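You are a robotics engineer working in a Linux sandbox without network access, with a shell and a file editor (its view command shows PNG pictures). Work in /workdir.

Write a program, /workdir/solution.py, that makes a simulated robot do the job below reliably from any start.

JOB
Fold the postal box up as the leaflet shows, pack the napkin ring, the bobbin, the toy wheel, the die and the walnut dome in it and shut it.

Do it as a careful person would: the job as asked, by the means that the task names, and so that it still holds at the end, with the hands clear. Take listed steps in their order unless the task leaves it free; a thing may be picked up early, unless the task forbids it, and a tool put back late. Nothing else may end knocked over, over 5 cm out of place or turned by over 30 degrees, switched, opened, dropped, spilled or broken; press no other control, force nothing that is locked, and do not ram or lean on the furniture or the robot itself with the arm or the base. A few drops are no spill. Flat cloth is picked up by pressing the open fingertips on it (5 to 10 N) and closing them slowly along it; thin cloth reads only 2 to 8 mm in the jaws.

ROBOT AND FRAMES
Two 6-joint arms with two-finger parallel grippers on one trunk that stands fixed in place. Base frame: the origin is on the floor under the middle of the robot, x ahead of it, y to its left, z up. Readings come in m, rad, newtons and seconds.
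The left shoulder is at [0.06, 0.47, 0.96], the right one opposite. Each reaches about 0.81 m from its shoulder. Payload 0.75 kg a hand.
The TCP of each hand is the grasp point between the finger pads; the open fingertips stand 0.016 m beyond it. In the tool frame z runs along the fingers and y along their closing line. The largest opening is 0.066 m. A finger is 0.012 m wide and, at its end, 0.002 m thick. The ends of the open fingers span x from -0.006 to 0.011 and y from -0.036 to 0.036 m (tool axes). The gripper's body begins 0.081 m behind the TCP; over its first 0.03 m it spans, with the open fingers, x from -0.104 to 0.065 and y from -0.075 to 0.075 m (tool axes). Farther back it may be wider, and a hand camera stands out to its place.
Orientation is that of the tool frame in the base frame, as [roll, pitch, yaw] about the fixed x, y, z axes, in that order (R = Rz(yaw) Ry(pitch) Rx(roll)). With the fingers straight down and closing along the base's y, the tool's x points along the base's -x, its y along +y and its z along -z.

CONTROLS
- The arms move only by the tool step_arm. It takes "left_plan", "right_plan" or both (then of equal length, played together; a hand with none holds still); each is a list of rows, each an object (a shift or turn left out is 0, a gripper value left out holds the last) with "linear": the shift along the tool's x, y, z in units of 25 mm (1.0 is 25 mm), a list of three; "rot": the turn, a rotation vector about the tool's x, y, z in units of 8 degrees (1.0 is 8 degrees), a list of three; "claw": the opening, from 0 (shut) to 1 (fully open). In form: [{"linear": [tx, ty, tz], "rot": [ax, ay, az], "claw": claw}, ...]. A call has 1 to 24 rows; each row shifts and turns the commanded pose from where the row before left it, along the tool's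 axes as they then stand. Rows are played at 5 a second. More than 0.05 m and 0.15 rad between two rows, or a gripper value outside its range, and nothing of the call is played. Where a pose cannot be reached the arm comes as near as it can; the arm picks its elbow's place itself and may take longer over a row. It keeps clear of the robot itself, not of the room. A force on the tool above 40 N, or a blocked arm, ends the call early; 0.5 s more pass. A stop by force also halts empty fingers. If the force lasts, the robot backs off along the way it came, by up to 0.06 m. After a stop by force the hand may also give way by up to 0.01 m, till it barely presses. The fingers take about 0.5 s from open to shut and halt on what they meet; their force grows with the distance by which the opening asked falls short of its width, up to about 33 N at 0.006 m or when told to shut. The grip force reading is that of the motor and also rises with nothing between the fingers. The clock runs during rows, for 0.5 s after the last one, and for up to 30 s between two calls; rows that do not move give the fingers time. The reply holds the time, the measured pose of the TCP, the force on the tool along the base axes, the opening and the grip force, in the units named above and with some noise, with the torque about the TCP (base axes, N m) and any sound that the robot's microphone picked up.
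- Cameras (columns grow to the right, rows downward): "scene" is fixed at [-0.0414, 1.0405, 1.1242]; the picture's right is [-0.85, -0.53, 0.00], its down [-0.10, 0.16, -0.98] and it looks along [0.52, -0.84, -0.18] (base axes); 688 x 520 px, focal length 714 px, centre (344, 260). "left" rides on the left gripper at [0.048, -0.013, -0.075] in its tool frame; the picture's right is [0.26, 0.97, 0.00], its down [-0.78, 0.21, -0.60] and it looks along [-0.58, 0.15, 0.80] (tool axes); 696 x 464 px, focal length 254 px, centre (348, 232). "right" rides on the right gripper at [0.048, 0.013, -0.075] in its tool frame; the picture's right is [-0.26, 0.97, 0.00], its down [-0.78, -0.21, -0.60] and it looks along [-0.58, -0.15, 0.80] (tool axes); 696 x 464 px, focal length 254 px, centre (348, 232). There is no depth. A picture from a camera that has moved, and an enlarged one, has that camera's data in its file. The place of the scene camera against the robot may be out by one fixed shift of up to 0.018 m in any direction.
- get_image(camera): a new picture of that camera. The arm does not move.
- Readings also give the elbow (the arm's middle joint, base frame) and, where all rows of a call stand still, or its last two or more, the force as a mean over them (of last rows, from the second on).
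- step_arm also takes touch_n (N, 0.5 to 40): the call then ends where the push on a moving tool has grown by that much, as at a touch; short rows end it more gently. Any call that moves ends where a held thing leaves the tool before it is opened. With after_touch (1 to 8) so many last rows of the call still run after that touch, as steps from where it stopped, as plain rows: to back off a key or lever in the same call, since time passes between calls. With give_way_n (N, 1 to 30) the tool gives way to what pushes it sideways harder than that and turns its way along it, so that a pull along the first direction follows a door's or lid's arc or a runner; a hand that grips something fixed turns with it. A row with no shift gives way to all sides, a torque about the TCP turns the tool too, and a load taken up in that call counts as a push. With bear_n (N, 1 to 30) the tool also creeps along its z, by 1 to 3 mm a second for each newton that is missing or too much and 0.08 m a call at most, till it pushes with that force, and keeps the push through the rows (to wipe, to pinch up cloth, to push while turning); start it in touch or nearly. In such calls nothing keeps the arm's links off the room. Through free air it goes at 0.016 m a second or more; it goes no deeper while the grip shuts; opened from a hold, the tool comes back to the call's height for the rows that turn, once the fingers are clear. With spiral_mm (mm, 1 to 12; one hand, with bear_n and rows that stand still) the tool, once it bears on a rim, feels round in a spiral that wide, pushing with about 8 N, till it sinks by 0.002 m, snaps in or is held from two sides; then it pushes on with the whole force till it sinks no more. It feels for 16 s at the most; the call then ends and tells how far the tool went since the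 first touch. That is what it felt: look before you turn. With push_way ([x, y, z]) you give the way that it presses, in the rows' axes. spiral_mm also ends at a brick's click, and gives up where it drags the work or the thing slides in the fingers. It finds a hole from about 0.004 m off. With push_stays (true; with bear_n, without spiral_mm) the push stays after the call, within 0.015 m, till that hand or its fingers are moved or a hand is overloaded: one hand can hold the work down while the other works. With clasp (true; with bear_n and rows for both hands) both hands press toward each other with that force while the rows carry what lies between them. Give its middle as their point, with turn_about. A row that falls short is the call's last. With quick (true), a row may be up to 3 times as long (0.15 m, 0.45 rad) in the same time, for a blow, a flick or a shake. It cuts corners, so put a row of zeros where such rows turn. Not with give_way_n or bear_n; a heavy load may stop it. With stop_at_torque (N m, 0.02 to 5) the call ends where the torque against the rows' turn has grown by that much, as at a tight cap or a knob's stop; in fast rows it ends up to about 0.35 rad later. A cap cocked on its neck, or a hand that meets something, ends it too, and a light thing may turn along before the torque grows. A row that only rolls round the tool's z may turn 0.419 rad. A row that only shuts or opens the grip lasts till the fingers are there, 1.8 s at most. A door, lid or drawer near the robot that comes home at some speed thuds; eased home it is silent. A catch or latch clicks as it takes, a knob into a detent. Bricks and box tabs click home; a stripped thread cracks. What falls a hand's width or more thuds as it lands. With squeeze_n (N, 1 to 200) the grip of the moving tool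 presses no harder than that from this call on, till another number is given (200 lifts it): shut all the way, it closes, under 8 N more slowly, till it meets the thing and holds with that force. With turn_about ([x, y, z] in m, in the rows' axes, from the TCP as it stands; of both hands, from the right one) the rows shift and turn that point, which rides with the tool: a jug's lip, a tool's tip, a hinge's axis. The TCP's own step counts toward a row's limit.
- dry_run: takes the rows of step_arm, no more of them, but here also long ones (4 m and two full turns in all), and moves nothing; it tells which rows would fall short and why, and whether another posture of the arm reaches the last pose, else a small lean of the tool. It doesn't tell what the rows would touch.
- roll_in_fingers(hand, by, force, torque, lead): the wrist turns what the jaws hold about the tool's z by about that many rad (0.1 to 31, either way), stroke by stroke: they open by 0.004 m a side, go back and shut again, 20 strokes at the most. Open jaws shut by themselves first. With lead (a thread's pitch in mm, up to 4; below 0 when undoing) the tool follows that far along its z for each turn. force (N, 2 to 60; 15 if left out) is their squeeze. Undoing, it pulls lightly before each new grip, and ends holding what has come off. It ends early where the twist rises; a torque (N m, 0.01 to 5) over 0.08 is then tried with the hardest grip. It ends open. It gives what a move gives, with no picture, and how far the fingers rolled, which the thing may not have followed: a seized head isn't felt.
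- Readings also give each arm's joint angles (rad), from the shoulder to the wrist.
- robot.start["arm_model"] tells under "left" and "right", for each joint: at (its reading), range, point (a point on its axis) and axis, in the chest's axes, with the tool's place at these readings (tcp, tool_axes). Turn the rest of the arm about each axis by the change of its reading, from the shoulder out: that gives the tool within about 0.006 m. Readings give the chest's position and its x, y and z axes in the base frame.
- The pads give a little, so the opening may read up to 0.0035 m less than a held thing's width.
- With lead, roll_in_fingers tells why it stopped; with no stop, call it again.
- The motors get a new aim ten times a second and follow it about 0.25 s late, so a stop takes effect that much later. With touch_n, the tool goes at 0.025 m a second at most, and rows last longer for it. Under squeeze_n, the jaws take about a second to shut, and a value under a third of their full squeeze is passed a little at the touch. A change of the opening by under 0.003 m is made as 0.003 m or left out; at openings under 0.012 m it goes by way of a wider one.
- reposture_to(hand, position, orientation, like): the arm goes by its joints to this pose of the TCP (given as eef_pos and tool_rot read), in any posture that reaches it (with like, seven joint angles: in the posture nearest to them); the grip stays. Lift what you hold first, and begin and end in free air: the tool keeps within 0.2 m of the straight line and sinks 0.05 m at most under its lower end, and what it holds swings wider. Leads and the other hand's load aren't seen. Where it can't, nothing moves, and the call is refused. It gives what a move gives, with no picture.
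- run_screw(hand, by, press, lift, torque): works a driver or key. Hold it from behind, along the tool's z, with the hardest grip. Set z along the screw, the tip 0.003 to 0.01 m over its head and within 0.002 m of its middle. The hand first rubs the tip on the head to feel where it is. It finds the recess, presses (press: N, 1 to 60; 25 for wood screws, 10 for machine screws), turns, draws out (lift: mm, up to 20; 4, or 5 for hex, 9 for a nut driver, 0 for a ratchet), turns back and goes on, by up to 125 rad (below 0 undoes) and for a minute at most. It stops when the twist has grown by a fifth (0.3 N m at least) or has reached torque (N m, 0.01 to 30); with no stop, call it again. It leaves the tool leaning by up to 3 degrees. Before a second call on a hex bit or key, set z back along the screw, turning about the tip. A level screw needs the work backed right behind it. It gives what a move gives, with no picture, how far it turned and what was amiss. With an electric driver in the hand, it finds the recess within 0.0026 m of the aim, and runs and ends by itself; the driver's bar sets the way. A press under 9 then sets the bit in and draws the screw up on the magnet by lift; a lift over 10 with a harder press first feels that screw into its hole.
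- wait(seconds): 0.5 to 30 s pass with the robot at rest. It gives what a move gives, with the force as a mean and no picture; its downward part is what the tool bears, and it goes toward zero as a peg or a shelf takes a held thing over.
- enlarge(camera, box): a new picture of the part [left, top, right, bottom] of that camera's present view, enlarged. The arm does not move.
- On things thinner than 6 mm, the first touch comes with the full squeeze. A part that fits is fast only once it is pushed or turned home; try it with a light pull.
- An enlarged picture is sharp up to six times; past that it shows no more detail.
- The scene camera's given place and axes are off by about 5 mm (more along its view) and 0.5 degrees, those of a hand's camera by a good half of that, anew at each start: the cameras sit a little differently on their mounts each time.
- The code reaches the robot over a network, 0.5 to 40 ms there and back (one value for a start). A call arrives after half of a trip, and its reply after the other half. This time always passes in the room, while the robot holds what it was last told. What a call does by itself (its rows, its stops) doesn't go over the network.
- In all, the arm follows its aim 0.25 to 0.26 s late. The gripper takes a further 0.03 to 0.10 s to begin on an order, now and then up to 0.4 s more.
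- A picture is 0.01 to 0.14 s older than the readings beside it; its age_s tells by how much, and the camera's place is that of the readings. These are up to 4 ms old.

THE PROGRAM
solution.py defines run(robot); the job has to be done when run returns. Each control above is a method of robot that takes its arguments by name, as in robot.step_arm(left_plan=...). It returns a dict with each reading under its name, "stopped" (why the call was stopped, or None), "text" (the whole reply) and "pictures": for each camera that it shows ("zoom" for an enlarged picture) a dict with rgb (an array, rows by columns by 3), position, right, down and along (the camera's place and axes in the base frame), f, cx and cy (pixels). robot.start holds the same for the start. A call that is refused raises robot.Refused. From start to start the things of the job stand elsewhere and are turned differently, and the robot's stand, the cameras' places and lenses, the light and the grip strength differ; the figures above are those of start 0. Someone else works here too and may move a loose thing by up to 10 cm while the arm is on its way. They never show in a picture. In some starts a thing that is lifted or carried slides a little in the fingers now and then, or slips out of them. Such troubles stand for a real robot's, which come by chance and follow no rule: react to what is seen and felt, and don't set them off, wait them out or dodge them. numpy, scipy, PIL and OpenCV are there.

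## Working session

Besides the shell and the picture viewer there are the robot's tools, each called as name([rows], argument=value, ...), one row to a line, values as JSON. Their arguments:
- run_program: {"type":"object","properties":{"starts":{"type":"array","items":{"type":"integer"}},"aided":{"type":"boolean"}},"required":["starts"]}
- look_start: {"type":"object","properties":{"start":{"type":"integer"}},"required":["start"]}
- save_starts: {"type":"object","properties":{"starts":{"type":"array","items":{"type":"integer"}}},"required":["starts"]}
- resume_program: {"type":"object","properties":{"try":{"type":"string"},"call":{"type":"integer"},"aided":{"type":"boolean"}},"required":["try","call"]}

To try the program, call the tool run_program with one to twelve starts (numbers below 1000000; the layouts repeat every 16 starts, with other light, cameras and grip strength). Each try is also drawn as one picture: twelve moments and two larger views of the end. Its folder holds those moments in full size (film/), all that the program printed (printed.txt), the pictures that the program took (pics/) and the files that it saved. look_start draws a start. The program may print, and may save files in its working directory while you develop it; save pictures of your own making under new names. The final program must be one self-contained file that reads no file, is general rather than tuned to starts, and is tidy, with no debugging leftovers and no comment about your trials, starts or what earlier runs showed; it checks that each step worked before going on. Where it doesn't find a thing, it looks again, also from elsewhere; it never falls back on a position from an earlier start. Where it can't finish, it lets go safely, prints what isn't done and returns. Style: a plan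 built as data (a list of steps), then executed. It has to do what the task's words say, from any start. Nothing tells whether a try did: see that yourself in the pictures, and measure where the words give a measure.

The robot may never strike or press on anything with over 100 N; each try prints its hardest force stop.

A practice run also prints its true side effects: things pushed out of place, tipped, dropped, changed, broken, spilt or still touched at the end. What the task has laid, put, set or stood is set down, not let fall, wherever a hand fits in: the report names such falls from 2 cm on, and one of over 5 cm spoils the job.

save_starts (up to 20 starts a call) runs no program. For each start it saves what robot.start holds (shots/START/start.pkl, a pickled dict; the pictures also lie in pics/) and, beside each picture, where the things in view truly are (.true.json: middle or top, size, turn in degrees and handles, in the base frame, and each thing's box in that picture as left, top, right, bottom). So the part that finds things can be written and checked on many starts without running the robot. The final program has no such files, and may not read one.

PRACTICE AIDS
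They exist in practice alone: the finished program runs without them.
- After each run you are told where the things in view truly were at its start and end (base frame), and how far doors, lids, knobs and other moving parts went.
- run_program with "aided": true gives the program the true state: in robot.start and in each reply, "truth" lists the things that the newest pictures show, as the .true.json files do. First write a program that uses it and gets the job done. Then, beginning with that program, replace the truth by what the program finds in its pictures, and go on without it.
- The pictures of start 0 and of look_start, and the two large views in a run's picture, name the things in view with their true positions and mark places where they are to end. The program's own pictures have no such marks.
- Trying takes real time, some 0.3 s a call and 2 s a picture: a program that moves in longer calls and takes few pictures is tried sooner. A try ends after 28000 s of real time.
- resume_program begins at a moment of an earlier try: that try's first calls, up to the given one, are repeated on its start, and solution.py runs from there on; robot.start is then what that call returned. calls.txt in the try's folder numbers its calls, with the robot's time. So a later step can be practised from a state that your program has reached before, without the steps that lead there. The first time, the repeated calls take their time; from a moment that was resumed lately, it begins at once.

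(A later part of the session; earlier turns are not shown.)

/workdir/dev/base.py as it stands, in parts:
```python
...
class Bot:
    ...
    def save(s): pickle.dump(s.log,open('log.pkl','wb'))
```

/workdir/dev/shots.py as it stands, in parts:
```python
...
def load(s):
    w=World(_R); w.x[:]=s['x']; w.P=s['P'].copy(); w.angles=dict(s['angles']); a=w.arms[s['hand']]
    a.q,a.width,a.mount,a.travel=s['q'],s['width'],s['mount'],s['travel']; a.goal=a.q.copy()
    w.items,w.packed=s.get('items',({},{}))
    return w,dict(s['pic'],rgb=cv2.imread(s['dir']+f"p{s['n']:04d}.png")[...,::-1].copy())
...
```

run_program(starts=[92,93,97,98,99,100,101,102,103,104,105,106])

```text
start 92: the program ran to its end; ended at 1817 s after 963 calls; force stops 1, the hardest at 43 N; side effects: none; picture: runs/122_start92/film.png
truly, at the start (base frame, m): postal box middle [0.277, -0.226, 0.741], turned 135.0 degrees; napkin ring middle [0.415, -0.021, 0.754], turned -156.0 degrees; postal box inside top [0.276, -0.227, 0.743], turned 135.0 degrees; bobbin middle [0.515, 0.066, 0.756], turned -105.0 degrees; toy wheel middle [0.492, -0.065, 0.75], turned -113.0 degrees; die middle [0.546, -0.118, 0.755], turned -159.0 degrees; walnut dome middle [0.606, -0.071, 0.754], turned -168.0 degrees; leaflet middle [0.399, -0.445, 0.873], turned -136.0 degrees; postal box left side middle [0.35, -0.299, 0.741], turned to 0.0 degrees (shut 90.0, open 0.0); postal box right front ear middle [0.283, -0.075, 0.741], turned to -0.0 degrees (shut 90.0, open 0.0); postal box left front ear middle [0.428, -0.221, 0.741], turned to -0.0 degrees (shut 90.0, open 0.0); postal box front wall middle [0.354, -0.149, 0.741], turned to -0.0 degrees (shut 90.0, open 0.0); postal box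 wall top middle [0.372, -0.132, 0.741], turned to 0.0 degrees (shut 90.0, open 0.0); postal box inner wall middle [0.389, -0.114, 0.741], turned to 0.0 degrees (shut 90.0, open 0.0); postal box left back ear middle [0.274, -0.374, 0.741], turned to 0.0 degrees (shut 90.0, open 0.0); postal box back wall middle [0.201, -0.302, 0.741], turned to -0.0 degrees (shut 90.0, open 0.0)
truly, at the end (base frame, m): postal box middle [0.428, -0.021, 0.741], turned 146.0 degrees; postal box inside top [0.427, -0.022, 0.743], turned 146.0 degrees; leaflet middle [0.399, -0.445, 0.873], turned -136.0 degrees
truly, parts that move: postal box left side turns from 90 (shut) to 0 (open) degrees: 0 at the start, 0 to 149.6 on the way, 88.6 at the end; postal box right front ear turns from 90 (shut) to 0 (open) degrees: -0 at the start, -29.5 to 172 on the way, 89.5 at the end; postal box left front ear turns from 90 (shut) to 0 (open) degrees: -0 at the start, -31.7 to 171.3 on the way, 89.5 at the end; postal box front wall turns from 90 (shut) to 0 (open) degrees: -0 at the start, -1 to 90.7 on the way, 89.4 at the end; postal box wall top turns from 90 (shut) to 0 (open) degrees: 0 at the start, -0.4 to 84.1 on the way, 81.7 at the end; postal box inner wall turns from 90 (shut) to 0 (open) degrees: 0 at the start, 0 to 144.5 on the way, 97.2 at the end; postal box left back ear turns from 90 (shut) to 0 (open) degrees: 0 at the start, -32.2 to 172 on the way, 90.1 at the end; postal box back wall turns from 90 (shut) to 0 (open) degrees: -0 at the start, -5.1 to 90.6 on the way, 87.6 at the end
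Trying to fold the right lid wing to 50 degrees: a move of the right arm was stopped in row 11 (right hand): the force on the tool passed its limit at 43 N (the readings are from after the stop); the commanded pose is now the measured one.
The box is folded, packed and shut.

start 93: the program ran to its end; ended at 1957 s after 1025 calls; force stops 3, the hardest at 40 N; side effects: none; picture: runs/122_start93/film.png
truly, at the start (base frame, m): postal box middle [0.27, -0.239, 0.741], turned 124.0 degrees; napkin ring middle [0.471, -0.063, 0.754], turned -118.0 degrees; postal box inside top [0.269, -0.24, 0.743], turned 124.0 degrees; bobbin middle [0.488, 0.062, 0.756], turned -115.0 degrees; toy wheel middle [0.36, -0.028, 0.75], turned -165.0 degrees; die middle [0.533, -0.163, 0.755], turned -89.0 degrees; walnut dome middle [0.569, -0.092, 0.754], turned -126.0 degrees; leaflet middle [0.421, -0.425, 0.873], turned -135.0 degrees; postal box left front ear middle [0.419, -0.264, 0.741], turned to -0.0 degrees (shut 90.0, open 0.0); postal box front wall middle [0.361, -0.179, 0.741], turned to -0.0 degrees (shut 90.0, open 0.0); postal box wall top middle [0.381, -0.166, 0.741], turned to -0.0 degrees (shut 90.0, open 0.0); postal box left side middle [0.327, -0.325, 0.741], turned to 0.0 degrees (shut 90.0, open 0.0); postal box inner wall middle [0.402, -0.152, 0.742], turned to 0.0 degrees (shut 90.0, open 0.0); postal box right front ear middle [0.306, -0.092, 0.741], turned to -0.0 degrees (shut 90.0, open 0.0); postal box left back ear middle [0.238, -0.384, 0.741], turned to 0.0 degrees (shut 90.0, open 0.0); postal box right side middle [0.213, -0.153, 0.741], turned to 0.0 degrees (shut 90.0, open 0.0)
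truly, at the end (base frame, m): postal box middle [0.444, -0.03, 0.741], turned 143.0 degrees; postal box inside top [0.443, -0.031, 0.743], turned 143.0 degrees; leaflet middle [0.421, -0.425, 0.873], turned -135.0 degrees
truly, parts that move: postal box left front ear turns from 90 (shut) to 0 (open) degrees: -0 at the start, -38.4 to 172 on the way, 89.5 at the end; postal box front wall turns from 90 (shut) to 0 (open) degrees: -0 at the start, -1.8 to 90.8 on the way, 89.4 at the end; postal box wall top turns from 90 (shut) to 0 (open) degrees: -0 at the start, -0.4 to 82.8 on the way, 80.2 at the end; postal box left side turns from 90 (shut) to 0 (open) degrees: 0 at the start, 0 to 151.4 on the way, 88.6 at the end; postal box inner wall turns from 90 (shut) to 0 (open) degrees: 0 at the start, 0 to 155 on the way, 98.7 at the end; postal box right front ear turns from 90 (shut) to 0 (open) degrees: -0 at the start, -32.6 to 171 on the way, 89.5 at the end; postal box left back ear turns from 90 (shut) to 0 (open) degrees: 0 at the start, -38.9 to 172 on the way, 89.5 at the end; postal box right side turns from 90 (shut) to 0 (open) degrees: 0 at the start, 0 to 149.8 on the way, 89.5 at the end
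Trying to fold the left side to 24 degrees: a move of the right arm was stopped in row 3 (right hand): the force on the tool passed its limit at 40 N (the readings are from after the stop); the commanded pose is now the measured one.
Trying to fold the left side to 24 degrees: a move of the right arm was stopped in row 3 (right hand): the force on the tool passed its limit at 40 N (the readings are from after the stop); the commanded pose is now the measured one.
Trying to fold the left lid wing to 50 degrees: a move of the right arm was stopped in row 1 (right hand): the force on the tool passed its limit at 40 N (the readings are from after the stop); the commanded pose is now the measured one.
The box is folded, packed and shut.

start 97: the program ran to its end; ended at 1964 s after 1040 calls; force stops 2, the hardest at 40 N; side effects: none; picture: runs/122_start97/film.png
truly, at the start (base frame, m): postal box middle [0.262, -0.194, 0.741], turned 120.0 degrees; napkin ring middle [0.415, 0.015, 0.754], turned -128.0 degrees; postal box inside top [0.26, -0.195, 0.743], turned 120.0 degrees; bobbin middle [0.496, 0.049, 0.756], turned -125.0 degrees; toy wheel middle [0.463, -0.054, 0.75], turned -127.0 degrees; die middle [0.575, -0.016, 0.755], turned -102.0 degrees; walnut dome middle [0.571, -0.095, 0.754], turned -138.0 degrees; leaflet middle [0.423, -0.413, 0.873], turned -132.0 degrees; postal box left front ear middle [0.408, -0.229, 0.741], turned to -0.0 degrees (shut 90.0, open 0.0); postal box front wall middle [0.356, -0.141, 0.741], turned to -0.0 degrees (shut 90.0, open 0.0); postal box wall top middle [0.377, -0.129, 0.741], turned to -0.0 degrees (shut 90.0, open 0.0); postal box inner wall middle [0.399, -0.116, 0.741], turned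 to 0.0 degrees (shut 90.0, open 0.0); postal box left side middle [0.313, -0.284, 0.741], turned to 0.0 degrees (shut 90.0, open 0.0); postal box right front ear middle [0.306, -0.05, 0.741], turned to -0.0 degrees (shut 90.0, open 0.0); postal box left back ear middle [0.219, -0.337, 0.741], turned to 0.0 degrees (shut 90.0, open 0.0); postal box right side middle [0.21, -0.105, 0.741], turned to 0.0 degrees (shut 90.0, open 0.0)
truly, at the end (base frame, m): postal box middle [0.451, -0.006, 0.741], turned 144.0 degrees; postal box inside top [0.45, -0.007, 0.743], turned 144.0 degrees; leaflet middle [0.435, -0.419, 0.873], turned -135.0 degrees
truly, parts that move: postal box left front ear turns from 90 (shut) to 0 (open) degrees: -0 at the start, -37.5 to 172 on the way, 89.5 at the end; postal box front wall turns from 90 (shut) to 0 (open) degrees: -0 at the start, -1.3 to 91 on the way, 89.4 at the end; postal box wall top turns from 90 (shut) to 0 (open) degrees: -0 at the start, -0.3 to 81.4 on the way, 80.7 at the end; postal box inner wall turns from 90 (shut) to 0 (open) degrees: 0 at the start, -1.3 to 122.3 on the way, 98.2 at the end; postal box left side turns from 90 (shut) to 0 (open) degrees: 0 at the start, 0 to 151.3 on the way, 88.6 at the end; postal box right front ear turns from 90 (shut) to 0 (open) degrees: -0 at the start, -26.5 to 171.8 on the way, 89.5 at the end; postal box left back ear turns from 90 (shut) to 0 (open) degrees: 0 at the start, -38 to 172 on the way, 89.7 at the end; postal box right side turns from 90 (shut) to 0 (open) degrees: 0 at the start, 0 to 148.1 on the way, 89.5 at the end
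Trying to fold the right side to 55 degrees: a move of the right arm was stopped in row 5 (right hand): the force on the tool passed its limit at 40 N (the readings are from after the stop); the commanded pose is now the measured one.
Trying to fold the left side to 24 degrees: a move of the right arm was stopped in row 1 (right hand): the force on the tool passed its limit at 40 N (the readings are from after the stop); the commanded pose is now the measured one.
The box is folded, packed and shut.

start 98: the program ran to its end; ended at 1819 s after 943 calls; force stops 1, the hardest at 40 N; side effects: none; picture: runs/122_start98/film.png
truly, at the start (base frame, m): postal box middle [0.293, -0.206, 0.741], turned 138.0 degrees; napkin ring middle [0.449, 0.036, 0.754], turned -128.0 degrees; postal box inside top [0.292, -0.207, 0.743], turned 138.0 degrees; bobbin middle [0.49, 0.09, 0.756], turned -117.0 degrees; toy wheel middle [0.46, -0.045, 0.75], turned -143.0 degrees; die middle [0.545, -0.037, 0.755], turned -132.0 degrees; walnut dome middle [0.59, -0.097, 0.754], turned -157.0 degrees; leaflet middle [0.411, -0.426, 0.873], turned -135.0 degrees; postal box left side middle [0.369, -0.275, 0.741], turned to 0.0 degrees (shut 90.0, open 0.0); postal box left front ear middle [0.444, -0.194, 0.741], turned to -0.0 degrees (shut 90.0, open 0.0); postal box right front ear middle [0.292, -0.055, 0.741], turned to -0.0 degrees (shut 90.0, open 0.0); postal box left back ear middle [0.296, -0.355, 0.741], turned to 0.0 degrees (shut 90.0, open 0.0); postal box inner wall middle [0.399, -0.089, 0.741], turned to 0.0 degrees (shut 90.0, open 0.0); postal box wall top middle [0.383, -0.108, 0.741], turned to 0.0 degrees (shut 90.0, open 0.0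); postal box right side middle [0.217, -0.136, 0.741], turned to 0.0 degrees (shut 90.0, open 0.0); postal box front wall middle [0.366, -0.126, 0.741], turned to -0.0 degrees (shut 90.0, open 0.0)
truly, at the end (base frame, m): postal box middle [0.434, -0.007, 0.741], turned 147.0 degrees; postal box inside top [0.433, -0.008, 0.743], turned 147.0 degrees; leaflet middle [0.411, -0.426, 0.873], turned -135.0 degrees; brass corner pin middle [0.518, 0.378, 0.788], turned -135.0 degrees; brass corner pin middle [0.552, 0.412, 0.788], turned -135.0 degrees; brass corner pin middle [0.552, 0.344, 0.788], turned -135.0 degrees; brass corner pin middle [0.586, 0.378, 0.788], turned -135.0 degrees
truly, parts that move: postal box left side turns from 90 (shut) to 0 (open) degrees: 0 at the start, 0 to 147.4 on the way, 88.5 at the end; postal box left front ear turns from 90 (shut) to 0 (open) degrees: -0 at the start, -25.5 to 171.5 on the way, 89.5 at the end; postal box right front ear turns from 90 (shut) to 0 (open) degrees: -0 at the start, -29.6 to 170.5 on the way, 89.5 at the end; postal box left back ear turns from 90 (shut) to 0 (open) degrees: 0 at the start, -25.9 to 171.4 on the way, 89.9 at the end; postal box inner wall turns from 90 (shut) to 0 (open) degrees: 0 at the start, -0.1 to 151.6 on the way, 99.1 at the end; postal box wall top turns from 90 (shut) to 0 (open) degrees: 0 at the start, -0.4 to 80.8 on the way, 79.8 at the end; postal box right side turns from 90 (shut) to 0 (open) degrees: 0 at the start, 0 to 149.1 on the way, 89.6 at the end; postal box front wall turns from 90 (shut) to 0 (open) degrees: -0 at the start, -1.6 to 91 on the way, 89.4 at the end
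Trying to fold the left side to 55 degrees: a move of the right arm was stopped in row 5 (right hand): the force on the tool passed its limit at 40 N (the readings are from after the stop); the commanded pose is now the measured one.
The box is folded, packed and shut.

start 99: the program ran to its end; ended at 1703 s after 895 calls; force stops 0; side effects: none; picture: runs/122_start99/film.png
truly, at the start (base frame, m): postal box middle [0.255, -0.203, 0.741], turned 140.0 degrees; napkin ring middle [0.468, 0.045, 0.754], turned -119.0 degrees; postal box inside top [0.254, -0.204, 0.743], turned 140.0 degrees; bobbin middle [0.523, 0.001, 0.756], turned -124.0 degrees; toy wheel middle [0.474, -0.061, 0.75], turned -117.0 degrees; die middle [0.605, -0.07, 0.755], turned -96.0 degrees; walnut dome middle [0.562, -0.12, 0.754], turned -128.0 degrees; leaflet middle [0.421, -0.424, 0.873], turned -136.0 degrees; postal box left side middle [0.334, -0.269, 0.741], turned to 0.0 degrees (shut 90.0, open 0.0); postal box left front ear middle [0.405, -0.184, 0.741], turned to -0.0 degrees (shut 90.0, open 0.0); postal box front wall middle [0.324, -0.12, 0.741], turned to -0.0 degrees (shut 90.0, open 0.0); postal box left back ear middle [0.265, -0.352, 0.741], turned to 0.0 degrees (shut 90.0, open 0.0); postal box wall top middle [0.34, -0.101, 0.741], turned to 0.0 degrees (shut 90.0, open 0.0); postal box inner wall middle [0.356, -0.082, 0.741], turned to 0.0 degrees (shut 90.0, open 0.0); postal box back wall middle [0.185, -0.286, 0.741], turned to -0.0 degrees (shut 90.0, open 0.0); postal box right front ear middle [0.247, -0.052, 0.741], turned to -0.0 degrees (shut 90.0, open 0.0)
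truly, at the end (base frame, m): postal box middle [0.443, -0.042, 0.741], turned 144.0 degrees; postal box inside top [0.442, -0.044, 0.743], turned 144.0 degrees; leaflet middle [0.421, -0.424, 0.873], turned -136.0 degrees
truly, parts that move: postal box left side turns from 90 (shut) to 0 (open) degrees: 0 at the start, 0 to 150.8 on the way, 88.7 at the end; postal box left front ear turns from 90 (shut) to 0 (open) degrees: -0 at the start, -36.8 to 172 on the way, 89.5 at the end; postal box front wall turns from 90 (shut) to 0 (open) degrees: -0 at the start, -1.3 to 90.8 on the way, 89.4 at the end; postal box left back ear turns from 90 (shut) to 0 (open) degrees: 0 at the start, -37.4 to 171.6 on the way, 89.6 at the end; postal box wall top turns from 90 (shut) to 0 (open) degrees: 0 at the start, -0.3 to 84.6 on the way, 82 at the end; postal box inner wall turns from 90 (shut) to 0 (open) degrees: 0 at the start, 0 to 154.7 on the way, 97 at the end; postal box back wall turns from 90 (shut) to 0 (open) degrees: -0 at the start, -3.5 to 90.6 on the way, 87.3 at the end; postal box right front ear turns from 90 (shut) to 0 (open) degrees: -0 at the start, -38.9 to 169.5 on the way, 89.5 at the end
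The box is folded, packed and shut.

start 100: the program ran to its end; ended at 1706 s after 902 calls; force stops 0; side effects: none; picture: runs/122_start100/film.png
truly, at the start (base frame, m): postal box middle [0.295, -0.21, 0.741], turned 130.0 degrees; napkin ring middle [0.428, 0.033, 0.754], turned -147.0 degrees; postal box inside top [0.294, -0.211, 0.743], turned 130.0 degrees; bobbin middle [0.492, 0.074, 0.756], turned -161.0 degrees; toy wheel middle [0.491, -0.021, 0.75], turned -155.0 degrees; die middle [0.563, -0.118, 0.755], turned -114.0 degrees; walnut dome middle [0.592, -0.06, 0.754], turned -144.0 degrees; postal box left side middle [0.361, -0.289, 0.741], turned to 0.0 degrees (shut 90.0, open 0.0); postal box front wall middle [0.378, -0.14, 0.741], turned to 0.0 degrees (shut 90.0, open 0.0); postal box left front ear middle [0.446, -0.218, 0.741], turned to -0.0 degrees (shut 90.0, open 0.0); leaflet middle [0.407, -0.428, 0.873], turned -133.0 degrees; postal box wall top middle [0.397, -0.124, 0.741], turned to 0.0 degrees (shut 90.0, open 0.0); postal box inner wall middle [0.416, -0.109, 0.741], turned to 0.0 degrees (shut 90.0, open 0.0); postal box right front ear middle [0.313, -0.06, 0.741], turned to -0.0 degrees (shut 90.0, open 0.0); postal box right side middle [0.228, -0.131, 0.741], turned to -0.0 degrees (shut 90.0, open 0.0); postal box back wall middle [0.212, -0.28, 0.741], turned to -0.0 degrees (shut 90.0, open 0.0)
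truly, at the end (base frame, m): postal box middle [0.42, -0.027, 0.741], turned 146.0 degrees; postal box inside top [0.419, -0.028, 0.743], turned 146.0 degrees; leaflet middle [0.407, -0.428, 0.873], turned -133.0 degrees
truly, parts that move: postal box left side turns from 90 (shut) to 0 (open) degrees: 0 at the start, 0 to 149.9 on the way, 88.6 at the end; postal box front wall turns from 90 (shut) to 0 (open) degrees: 0 at the start, -3.4 to 90.8 on the way, 89.4 at the end; postal box left front ear turns from 90 (shut) to 0 (open) degrees: -0 at the start, -32.5 to 172 on the way, 89.5 at the end; postal box wall top turns from 90 (shut) to 0 (open) degrees: 0 at the start, -0.3 to 82.5 on the way, 80.3 at the end; postal box inner wall turns from 90 (shut) to 0 (open) degrees: 0 at the start, 0 to 154.5 on the way, 98.6 at the end; postal box right front ear turns from 90 (shut) to 0 (open) degrees: -0 at the start, -31.1 to 169.7 on the way, 89.5 at the end; postal box right side turns from 90 (shut) to 0 (open) degrees: -0 at the start, -0 to 149.5 on the way, 89.2 at the end; postal box back wall turns from 90 (shut) to 0 (open) degrees: -0 at the start, -4 to 90.6 on the way, 87.1 at the end
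The box is folded, packed and shut.

start 101: the program ran to its end; ended at 1805 s after 965 calls; force stops 2, the hardest at 56 N; side effects: none; picture: runs/122_start101/film.png
truly, at the start (base frame, m): postal box middle [0.314, -0.273, 0.741], turned 130.0 degrees; napkin ring middle [0.455, 0.01, 0.754], turned -165.0 degrees; postal box inside top [0.312, -0.274, 0.743], turned 130.0 degrees; bobbin middle [0.572, -0.046, 0.756], turned -160.0 degrees; toy wheel middle [0.501, -0.078, 0.75], turned -154.0 degrees; die middle [0.609, -0.084, 0.755], turned -137.0 degrees; walnut dome middle [0.552, -0.155, 0.754], turned -124.0 degrees; leaflet middle [0.445, -0.469, 0.873], turned -135.0 degrees; postal box left side middle [0.38, -0.352, 0.741], turned to 0.0 degrees (shut 90.0, open 0.0); postal box back wall middle [0.23, -0.342, 0.741], turned to -0.0 degrees (shut 90.0, open 0.0); postal box left back ear middle [0.297, -0.421, 0.741], turned to 0.0 degrees (shut 90.0, open 0.0); postal box front wall middle [0.397, -0.203, 0.741], turned to -0.0 degrees (shut 90.0, open 0.0); postal box right side middle [0.247, -0.193, 0.741], turned to 0.0 degrees (shut 90.0, open 0.0); postal box left front ear middle [0.464, -0.281, 0.741], turned to -0.0 degrees (shut 90.0, open 0.0); postal box wall top middle [0.416, -0.187, 0.741], turned to 0.0 degrees (shut 90.0, open 0.0); postal box right back ear middle [0.165, -0.263, 0.741], turned to 0.0 degrees (shut 90.0, open 0.0)
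truly, at the end (base frame, m): postal box middle [0.467, -0.02, 0.741], turned 143.0 degrees; postal box inside top [0.466, -0.021, 0.743], turned 143.0 degrees; leaflet middle [0.445, -0.469, 0.873], turned -135.0 degrees
truly, parts that move: postal box left side turns from 90 (shut) to 0 (open) degrees: 0 at the start, 0 to 152.6 on the way, 88.6 at the end; postal box back wall turns from 90 (shut) to 0 (open) degrees: -0 at the start, -0.8 to 90.6 on the way, 87.3 at the end; postal box left back ear turns from 90 (shut) to 0 (open) degrees: 0 at the start, -42.4 to 171 on the way, 89.8 at the end; postal box front wall turns from 90 (shut) to 0 (open) degrees: -0 at the start, -1.7 to 90.7 on the way, 89.4 at the end; postal box right side turns from 90 (shut) to 0 (open) degrees: 0 at the start, 0 to 150.6 on the way, 89.6 at the end; postal box left front ear turns from 90 (shut) to 0 (open) degrees: -0 at the start, -41.9 to 172 on the way, 89.5 at the end; postal box wall top turns from 90 (shut) to 0 (open) degrees: 0 at the start, -0.4 to 83 on the way, 80.4 at the end; postal box right back ear turns from 90 (shut) to 0 (open) degrees: 0 at the start, -33.8 to 170.9 on the way, 89.8 at the end
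Trying to fold the right lid wing to 50 degrees: a move of the right arm was stopped in row 1 (right hand): the force on the tool passed its limit at 40 N (the readings are from after the stop); the commanded pose is now the measured one.
Trying to fold the left lid wing to 50 degrees: a move of the right arm was stopped in row 9 (right hand): the force on the tool passed its limit at 56 N (the readings are from after the stop); the commanded pose is now the measured one.
The box is folded, packed and shut.

start 102: the program ran to its end; ended at 1644 s after 871 calls; force stops 0; side effects: none; picture: runs/122_start102/film.png
truly, at the start (base frame, m): postal box middle [0.271, -0.194, 0.741], turned 127.0 degrees; napkin ring middle [0.447, -0.059, 0.754], turned -137.0 degrees; postal box inside top [0.27, -0.195, 0.743], turned 127.0 degrees; bobbin middle [0.453, 0.067, 0.756], turned -118.0 degrees; toy wheel middle [0.491, -0.11, 0.75], turned -134.0 degrees; die middle [0.597, -0.049, 0.755], turned -134.0 degrees; walnut dome middle [0.56, -0.086, 0.754], turned -141.0 degrees; leaflet middle [0.421, -0.425, 0.873], turned -135.0 degrees; postal box left side middle [0.333, -0.277, 0.741], turned to 0.0 degrees (shut 90.0, open 0.0); postal box left front ear middle [0.421, -0.211, 0.741], turned to -0.0 degrees (shut 90.0, open 0.0); postal box left back ear middle [0.246, -0.34, 0.741], turned to 0.0 degrees (shut 90.0, open 0.0); postal box right front ear middle [0.298, -0.045, 0.741], turned to -0.0 degrees (shut 90.0, open 0.0); postal box front wall middle [0.358, -0.129, 0.741], turned to -0.0 degrees (shut 90.0, open 0.0); postal box back wall middle [0.184, -0.258, 0.741], turned to -0.0 degrees (shut 90.0, open 0.0); postal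 box wall top middle [0.378, -0.114, 0.741], turned to -0.0 degrees (shut 90.0, open 0.0); postal box inner wall middle [0.398, -0.1, 0.741], turned to 0.0 degrees (shut 90.0, open 0.0)
truly, at the end (base frame, m): postal box inside top [0.452, -0.002, 0.743], turned 145.0 degrees; leaflet middle [0.421, -0.425, 0.873], turned -135.0 degrees; brass corner pin middle [0.586, 0.378, 0.788], turned -135.0 degrees; drilled pin block middle [0.552, 0.378, 0.758], turned -135.0 degrees
truly, parts that move: postal box left side turns from 90 (shut) to 0 (open) degrees: 0 at the start, 0 to 151.8 on the way, 88.5 at the end; postal box left front ear turns from 90 (shut) to 0 (open) degrees: -0 at the start, -39.6 to 167.9 on the way, 89.6 at the end; postal box left back ear turns from 90 (shut) to 0 (open) degrees: 0 at the start, -40.1 to 170.8 on the way, 90 at the end; postal box right front ear turns from 90 (shut) to 0 (open) degrees: -0 at the start, -30.1 to 171.5 on the way, 89.6 at the end; postal box front wall turns from 90 (shut) to 0 (open) degrees: -0 at the start, -1.1 to 90.7 on the way, 89.5 at the end; postal box back wall turns from 90 (shut) to 0 (open) degrees: -0 at the start, -1.8 to 90.6 on the way, 87.3 at the end; postal box wall top turns from 90 (shut) to 0 (open) degrees: -0 at the start, -0.3 to 79.8 on the way, 78.6 at the end; postal box inner wall turns from 90 (shut) to 0 (open) degrees: 0 at the start, 0 to 154.6 on the way, 100.3 at the end
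The box is folded, packed and shut.

start 103: the program ran to its end; ended at 1767 s after 935 calls; force stops 0; side effects: none; picture: runs/122_start103/film.png
truly, at the start (base frame, m): postal box middle [0.28, -0.165, 0.741], turned 139.0 degrees; napkin ring middle [0.421, 0.006, 0.754], turned -135.0 degrees; postal box inside top [0.279, -0.166, 0.743], turned 139.0 degrees; bobbin middle [0.448, 0.064, 0.756], turned -142.0 degrees; toy wheel middle [0.487, -0.058, 0.75], turned -165.0 degrees; die middle [0.577, 0.027, 0.755], turned -85.0 degrees; walnut dome middle [0.567, -0.173, 0.754], turned -126.0 degrees; leaflet middle [0.421, -0.421, 0.873], turned -134.0 degrees; postal box left side middle [0.358, -0.232, 0.741], turned to 0.0 degrees (shut 90.0, open 0.0); postal box left back ear middle [0.288, -0.314, 0.741], turned to 0.0 degrees (shut 90.0, open 0.0); postal box inner wall middle [0.383, -0.045, 0.741], turned to 0.0 degrees (shut 90.0, open 0.0); postal box right front ear middle [0.274, -0.014, 0.741], turned to -0.0 degrees (shut 90.0, open 0.0); postal box left front ear middle [0.43, -0.148, 0.741], turned to -0.0 degrees (shut 90.0, open 0.0); brass corner pin middle [0.552, 0.344, 0.788], turned -135.0 degrees; postal box wall top middle [0.367, -0.064, 0.741], turned to 0.0 degrees (shut 90.0, open 0.0); brass corner pin middle [0.518, 0.378, 0.788], turned -135.0 degrees
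truly, at the end (base frame, m): postal box middle [0.445, -0.011, 0.741], turned 143.0 degrees; postal box inside top [0.444, -0.013, 0.743], turned 143.0 degrees; leaflet middle [0.421, -0.421, 0.873], turned -134.0 degrees; brass corner pin middle [0.518, 0.378, 0.788], turned -135.0 degrees; brass corner pin middle [0.552, 0.412, 0.788], turned -135.0 degrees; brass corner pin middle [0.552, 0.344, 0.788], turned -135.0 degrees; brass corner pin middle [0.586, 0.378, 0.788], turned -135.0 degrees; drilled pin block middle [0.552, 0.378, 0.758], turned -135.0 degrees
truly, parts that move: postal box left side turns from 90 (shut) to 0 (open) degrees: 0 at the start, 0 to 150.6 on the way, 88.6 at the end; postal box left back ear turns from 90 (shut) to 0 (open) degrees: 0 at the start, -35.1 to 172 on the way, 89.7 at the end; postal box inner wall turns from 90 (shut) to 0 (open) degrees: 0 at the start, -1.4 to 149.3 on the way, 99 at the end; postal box right front ear turns from 90 (shut) to 0 (open) degrees: -0 at the start, -36.7 to 171.5 on the way, 89.5 at the end; postal box left front ear turns from 90 (shut) to 0 (open) degrees: -0 at the start, -34.6 to 172 on the way, 89.5 at the end; postal box wall top turns from 90 (shut) to 0 (open) degrees: 0 at the start, -0.4 to 82.2 on the way, 79.9 at the end; postal box left lid wing turns from 90 (shut) to 0 (open) degrees: 0 at the start, 0 to 172 on the way, 94.2 at the end; postal box back wall turns from 90 (shut) to 0 (open) degrees: -0 at the start, -4.3 to 90.6 on the way, 87.2 at the end
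Trying to fold the right side to 24 degrees: the bobbin was not where it had been seen.
The box is folded, packed and shut.

start 104: the program ran to its end; ended at 1665 s after 882 calls; force stops 0; side effects: none; picture: runs/122_start104/film.png
truly, at the start (base frame, m): postal box middle [0.265, -0.175, 0.741], turned 138.0 degrees; napkin ring middle [0.471, -0.032, 0.754], turned -155.0 degrees; postal box inside top [0.264, -0.176, 0.743], turned 138.0 degrees; bobbin middle [0.555, 0.063, 0.756], turned -162.0 degrees; toy wheel middle [0.509, -0.136, 0.75], turned -169.0 degrees; die middle [0.579, -0.002, 0.755], turned -113.0 degrees; walnut dome middle [0.568, -0.097, 0.754], turned -155.0 degrees; leaflet middle [0.44, -0.408, 0.873], turned -136.0 degrees; postal box right front ear middle [0.261, -0.024, 0.741], turned to -0.0 degrees (shut 90.0, open 0.0); postal box inner wall middle [0.369, -0.057, 0.741], turned to 0.0 degrees (shut 90.0, open 0.0); postal box wall top middle [0.353, -0.076, 0.741], turned to 0.0 degrees (shut 90.0, open 0.0); postal box front wall middle [0.337, -0.094, 0.741], turned to -0.0 degrees (shut 90.0, open 0.0); postal box left side middle [0.342, -0.244, 0.741], turned to 0.0 degrees (shut 90.0, open 0.0); postal box left back ear middle [0.27, -0.324, 0.741], turned to 0.0 degrees (shut 90.0, open 0.0); postal box left front ear middle [0.415, -0.161, 0.741], turned to -0.0 degrees (shut 90.0, open 0.0); postal box right side middle [0.188, -0.107, 0.741], turned to 0.0 degrees (shut 90.0, open 0.0)
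truly, at the end (base frame, m): postal box inside top [0.391, -0.067, 0.743], turned 151.0 degrees; leaflet middle [0.44, -0.408, 0.873], turned -136.0 degrees
truly, parts that move: postal box right front ear turns from 90 (shut) to 0 (open) degrees: -0 at the start, -31.8 to 170.4 on the way, 89.5 at the end; postal box inner wall turns from 90 (shut) to 0 (open) degrees: 0 at the start, 0 to 128.9 on the way, 94.5 at the end; postal box wall top turns from 90 (shut) to 0 (open) degrees: 0 at the start, -0.3 to 86.6 on the way, 84.5 at the end; postal box front wall turns from 90 (shut) to 0 (open) degrees: -0 at the start, -0.9 to 90.7 on the way, 89.3 at the end; postal box left side turns from 90 (shut) to 0 (open) degrees: 0 at the start, 0 to 150.4 on the way, 88.8 at the end; postal box left back ear turns from 90 (shut) to 0 (open) degrees: 0 at the start, -35.5 to 172 on the way, 89.5 at the end; postal box left front ear turns from 90 (shut) to 0 (open) degrees: -0 at the start, -35 to 167.2 on the way, 89.5 at the end; postal box right side turns from 90 (shut) to 0 (open) degrees: 0 at the start, 0 to 149.6 on the way, 89.5 at the end
The box is folded, packed and shut.

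start 105: the program ran to its end; ended at 1768 s after 916 calls; force stops 0; side effects: none; picture: runs/122_start105/film.png
truly, at the start (base frame, m): postal box middle [0.305, -0.189, 0.741], turned 125.0 degrees; napkin ring middle [0.467, -0.006, 0.754], turned -119.0 degrees; postal box inside top [0.303, -0.19, 0.743], turned 125.0 degrees; bobbin middle [0.499, 0.078, 0.756], turned -147.0 degrees; toy wheel middle [0.503, -0.073, 0.75], turned -99.0 degrees; die middle [0.617, -0.068, 0.755], turned -158.0 degrees; walnut dome middle [0.568, -0.173, 0.754], turned -121.0 degrees; leaflet middle [0.418, -0.435, 0.873], turned -135.0 degrees; postal box right front ear middle [0.336, -0.042, 0.741], turned to -0.0 degrees (shut 90.0, open 0.0); postal box left side middle [0.364, -0.274, 0.741], turned to 0.0 degrees (shut 90.0, open 0.0); postal box left front ear middle [0.454, -0.21, 0.741], turned to -0.0 degrees (shut 90.0, open 0.0); postal box inner wall middle [0.434, -0.099, 0.741], turned to 0.0 degrees (shut 90.0, open 0.0); postal box left back ear middle [0.276, -0.335, 0.741], turned to 0.0 degrees (shut 90.0, open 0.0); postal box wall top middle [0.414, -0.113, 0.741], turned to 0.0 degrees (shut 90.0, open 0.0); postal box right side middle [0.245, -0.105, 0.741], turned to 0.0 degrees (shut 90.0, open 0.0); postal box front wall middle [0.393, -0.127, 0.741], turned to -0.0 degrees (shut 90.0, open 0.0)
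truly, at the end (base frame, m): postal box middle [0.439, -0.002, 0.741], turned 144.0 degrees; postal box inside top [0.438, -0.003, 0.743], turned 144.0 degrees; leaflet middle [0.418, -0.435, 0.873], turned -135.0 degrees
truly, parts that move: postal box right front ear turns from 90 (shut) to 0 (open) degrees: -0 at the start, -30.8 to 172 on the way, 89.5 at the end; postal box left side turns from 90 (shut) to 0 (open) degrees: 0 at the start, 0 to 151.2 on the way, 89.1 at the end; postal box left front ear turns from 90 (shut) to 0 (open) degrees: -0 at the start, -37.5 to 171.3 on the way, 89.5 at the end; postal box inner wall turns from 90 (shut) to 0 (open) degrees: 0 at the start, 0 to 154.5 on the way, 99.3 at the end; postal box left back ear turns from 90 (shut) to 0 (open) degrees: 0 at the start, -38 to 170.1 on the way, 89.3 at the end; postal box wall top turns from 90 (shut) to 0 (open) degrees: 0 at the start, -0.4 to 82 on the way, 79.6 at the end; postal box right side turns from 90 (shut) to 0 (open) degrees: 0 at the start, 0 to 149.5 on the way, 89.6 at the end; postal box front wall turns from 90 (shut) to 0 (open) degrees: -0 at the start, -0.9 to 90.7 on the way, 89.4 at the end
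The box is folded, packed and shut.

start 106: the program ran to its end; ended at 1848 s after 970 calls; force stops 1, the hardest at 40 N; side effects: none; picture: runs/122_start106/film.png
truly, at the start (base frame, m): postal box middle [0.258, -0.25, 0.741], turned 133.0 degrees; napkin ring middle [0.496, -0.037, 0.754], turned -132.0 degrees; postal box inside top [0.257, -0.252, 0.743], turned 133.0 degrees; bobbin middle [0.514, 0.044, 0.756], turned -129.0 degrees; toy wheel middle [0.485, -0.138, 0.75], turned -158.0 degrees; die middle [0.576, 0.009, 0.755], turned -133.0 degrees; walnut dome middle [0.561, -0.088, 0.754], turned -121.0 degrees; leaflet middle [0.41, -0.431, 0.873], turned -135.0 degrees; postal box left front ear middle [0.409, -0.252, 0.741], turned to -0.0 degrees (shut 90.0, open 0.0); postal box left side middle [0.328, -0.326, 0.741], turned to 0.0 degrees (shut 90.0, open 0.0); postal box front wall middle [0.338, -0.177, 0.741], turned to -0.0 degrees (shut 90.0, open 0.0); postal box wall top middle [0.356, -0.16, 0.741], turned to 0.0 degrees (shut 90.0, open 0.0); postal box inner wall middle [0.374, -0.144, 0.741], turned to 0.0 degrees (shut 90.0, open 0.0); postal box left back ear middle [0.249, -0.399, 0.741], turned to 0.0 degrees (shut 90.0, open 0.0); postal box right front ear middle [0.27, -0.1, 0.741], turned to -0.0 degrees (shut 90.0, open 0.0); postal box back wall middle [0.179, -0.324, 0.741], turned to -0.0 degrees (shut 90.0, open 0.0)
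truly, at the end (base frame, m): postal box middle [0.547, 0.068, 0.765], turned -179.0 degrees; bobbin middle [0.617, 0.095, 0.756], turned -137.0 degrees; die middle [0.566, 0.157, 0.755], turned -93.0 degrees; leaflet middle [0.41, -0.431, 0.873], turned -135.0 degrees; drilled pin block middle [0.552, 0.378, 0.758], turned -135.0 degrees
truly, parts that move: postal box left front ear turns from 90 (shut) to 0 (open) degrees: -0 at the start, -28.2 to 172 on the way, 89.5 at the end; postal box left side turns from 90 (shut) to 0 (open) degrees: 0 at the start, 0 to 148.8 on the way, 88.6 at the end; postal box front wall turns from 90 (shut) to 0 (open) degrees: -0 at the start, -1.2 to 90.7 on the way, 89.5 at the end; postal box wall top turns from 90 (shut) to 0 (open) degrees: 0 at the start, -0.3 to 83.4 on the way, 77.1 at the end; postal box inner wall turns from 90 (shut) to 0 (open) degrees: 0 at the start, 0 to 148 on the way, 101.7 at the end; postal box left back ear turns from 90 (shut) to 0 (open) degrees: 0 at the start, -28.4 to 167.6 on the way, 89.2 at the end; postal box right front ear turns from 90 (shut) to 0 (open) degrees: -0 at the start, -28.4 to 172 on the way, 89.5 at the end; postal box back wall turns from 90 (shut) to 0 (open) degrees: -0 at the start, -1.3 to 87.6 on the way, 26.2 at the end
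Trying to pack the napkin ring: the left arm fell short.
Trying to pack the napkin ring: the box can't be made out.
Trying to pack the napkin ring: the box can't be made out.
Trying to pack the napkin ring: the box can't be made out.
Trying to pack the napkin ring: the box can't be made out.
Trying to pack the napkin ring: the box can't be made out.
Trying to pack the napkin ring: the box can't be made out.
Trying to pack the napkin ring: the box can't be made out.
Trying to pack the napkin ring: the box can't be made out.
Giving up: could not pack the napkin ring. Not done: pack the napkin ring; pack the bobbin; pack the toy wheel; pack the die; pack the walnut dome; shut the lid; press the lid home.
```

View /workdir/runs/122_start106/film.png

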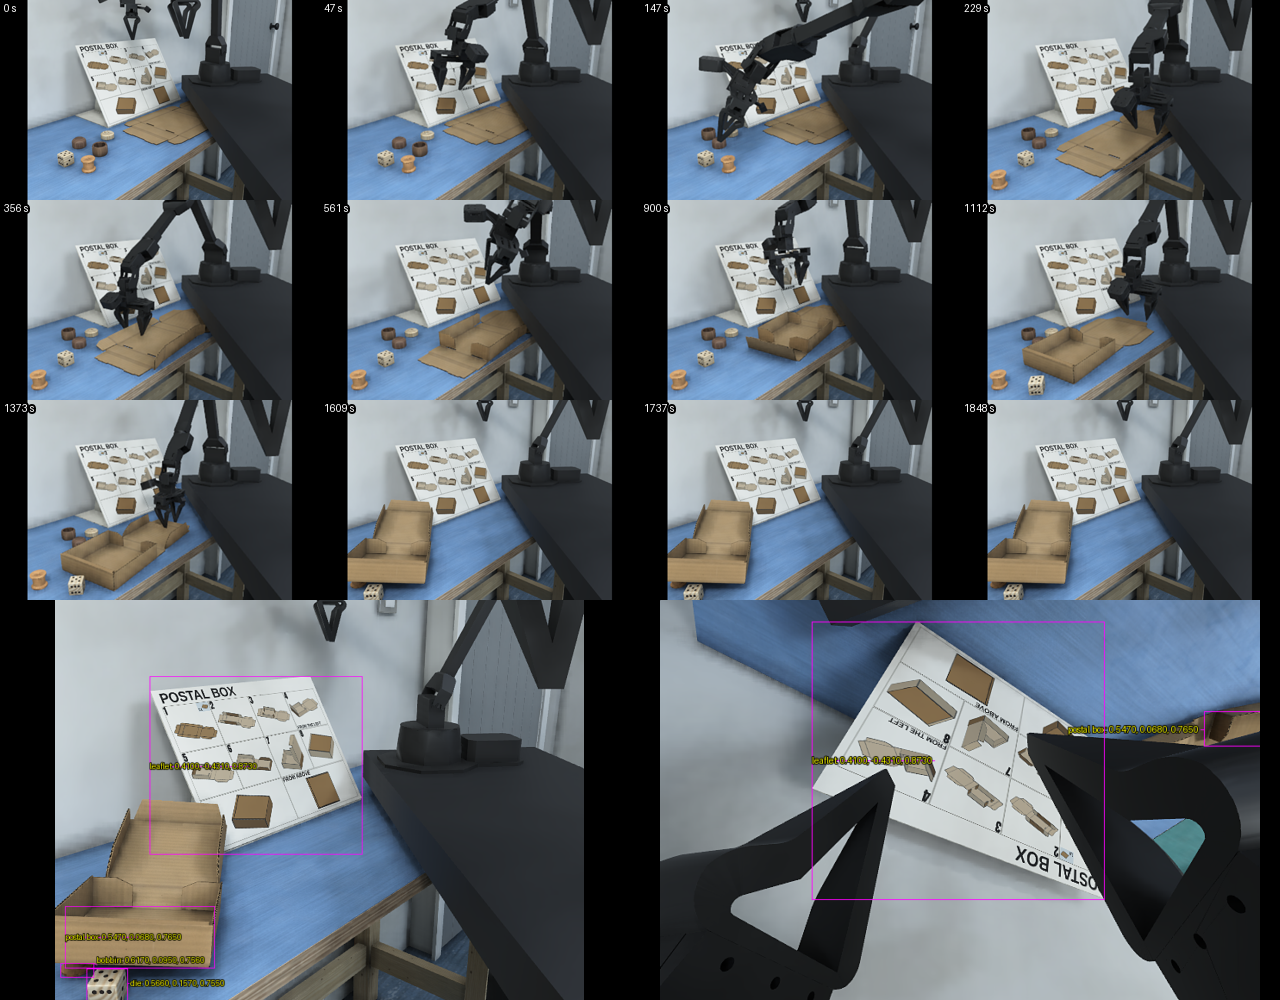

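```bash
cd /workdir && cp solution.py /tmp/sol_122.py && ls runs/122_start106 runs/122_start106/film; ls runs/122_start106/pics | grep png | tail -75 | tr '\n' ' '; cat runs/122_start106/printed.txt
```

```text
runs/122_start106:
calls.txt
film
film.png
pics
printed.txt
solution.py

runs/122_start106/film:
00_0s.png
01_47s.png
02_147s.png
03_229s.png
04_356s.png
05_561s.png
06_900s.png
07_1112s.png
08_1373s.png
09_1609s.png
10_1737s.png
11_1848s.png
490_left.png 494_left.png 510_left.png 515_right.png 526_right.png 528_right.png 542_right.png 548_right.png 556_left.png 568_left.png 572_right.png 579_left.png 605_right.png 625_left.png 627_left.png 640_right.png 652_right.png 655_right.png 674_right.png 676_right.png 696_right.png 698_right.png 706_right.png 708_right.png 724_right.png 728_right.png 744_right.png 747_right.png 756_right.png 758_right.png 778_right.png 781_right.png 797_right.png 800_right.png 822_right.png 825_right.png 841_right.png 847_left.png 854_right.png 866_right.png 869_left.png 883_right.png 889_left.png 903_left.png 908_left.png 910_left.png 915_right.png 919_scene.png 922_left.png 924_left.png 926_left.png 931_right.png 934_scene.png 937_left.png 939_left.png 941_left.png 946_right.png 949_scene.png 952_left.png 954_left.png 956_left.png 961_right.png 964_scene.png 967_left.png 969_left.png 971_left.png 976_right.png 979_scene.png 982_left.png 984_left.png 986_left.png 991_right.png 994_scene.png 997_left.png 999_left.png Trying to pack the napkin ring: the left arm fell short.
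Trying to pack the napkin ring: the box can't be made out.
Trying to pack the napkin ring: the box can't be made out.
Trying to pack the napkin ring: the box can't be made out.
Trying to pack the napkin ring: the box can't be made out.
Trying to pack the napkin ring: the box can't be made out.
Trying to pack the napkin ring: the box can't be made out.
Trying to pack the napkin ring: the box can't be made out.
Trying to pack the napkin ring: the box can't be made out.
Giving up: could not pack the napkin ring. Not done: pack the napkin ring; pack the bobbin; pack the toy wheel; pack the die; pack the walnut dome; shut the lid; press the lid home.
```

```bash
cd /workdir/runs/122_start106 && python - <<'E'
from PIL import Image, ImageDraw
names=['866_right','869_left','883_right','889_left','903_left','908_left','910_left','915_right','919_scene']
im=Image.new('RGB',(3*560,3*380))
for k,n in enumerate(names):
    p=Image.open(f'pics/{n}.png').convert('RGB'); p.thumbnail((560,380)); ImageDraw.Draw(p).text((5,5),n,fill=(255,255,0)); im.paste(p,(k%3*560,k//3*380))
im.save('/tmp/m106.png')
E
grep -n "" calls.txt | sed -n 835,892p | awk '{printf "%s %s %s; ", $1,$2,$4}'; python - <<'E'
import json,glob
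for n in ['866_right','869_left','883_right','889_left','903_left','908_left']:
    print(n,{k:v for k,v in json.load(open(f'/workdir/runs/122_start106/pics/{n}.json')).items() if k in('position','along','clock','time')})
E
```

```text
835:835 1548.3 step_arm; 836:836 1551.6 step_arm; 837:837 1553.1 step_arm; 838:838 1554.8 step_arm; 839:839 1555.7 step_arm; 840:840 1557.2 step_arm; 841:841 1558.1 step_arm; 842:842 1559.8 step_arm; 843:843 1561.8 step_arm; 844:844 1570.8 step_arm; 845:845 1570.9 get_image; 846:846 1575.3 step_arm; 847:847 1577.5 step_arm; 848:848 1582.2 step_arm; 849:849 1583.9 step_arm; 850:850 1583.9 get_image; 851:851 1588.7 step_arm; 852:852 1588.7 get_image; 853:853 1593.8 step_arm; 854:854 1595.3 step_arm; 855:855 1600.0 step_arm; 856:856 1601.9 step_arm; 857:857 1601.9 get_image; 858:858 1607.5 step_arm; 859:859 1609.2 step_arm; 860:860 1609.2 get_image; 861:861 1613.9 step_arm; 862:862 1615.4 step_arm; 863:863 1615.4 get_image; 864:864 1618.5 step_arm; 865:865 1618.5 get_image; 866:866 1623.2 step_arm; 867:867 1623.2 get_image; 868:868 1628.1 step_arm; 869:869 1629.6 step_arm; 870:870 1634.2 step_arm; 871:871 1635.1 step_arm; 872:872 1635.1 get_image; 873:873 1640.5 step_arm; 874:874 1641.5 step_arm; 875:875 1641.5 get_image; 876:876 1646.2 step_arm; 877:877 1647.7 step_arm; 878:878 1647.7 get_image; 879:879 1650.8 step_arm; 880:880 1650.8 get_image; 881:881 1655.5 step_arm; 882:882 1655.5 get_image; 883:883 1660.5 step_arm; 884:884 1662.0 step_arm; 885:885 1666.6 step_arm; 886:886 1667.5 step_arm; 887:887 1667.5 get_image; 888:888 1672.8 step_arm; 889:889 1673.7 step_arm; 890:890 1673.7 get_image; 891:891 1678.4 step_arm; 892:892 1679.9 step_arm; 866_right {'position': [0.3278, -0.3505, 0.9495], 'along': [0.1567, 0.9794, -0.1274]}
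869_left {'position': [0.4698, -0.009, 0.9037], 'along': [-0.089, 0.4158, -0.9051]}
883_right {'position': [0.4939, -0.3283, 1.0077], 'along': [-0.4126, 0.9042, -0.1101]}
889_left {'position': [0.4587, 0.1401, 0.8955], 'along': [0.7418, -0.1606, -0.6511]}
903_left {'position': [0.5097, 0.0627, 0.8617], 'along': [0.8728, 0.3737, -0.314]}
908_left {'position': [0.224, -0.0093, 0.958], 'along': [0.9576, -0.1203, -0.2616]}
```

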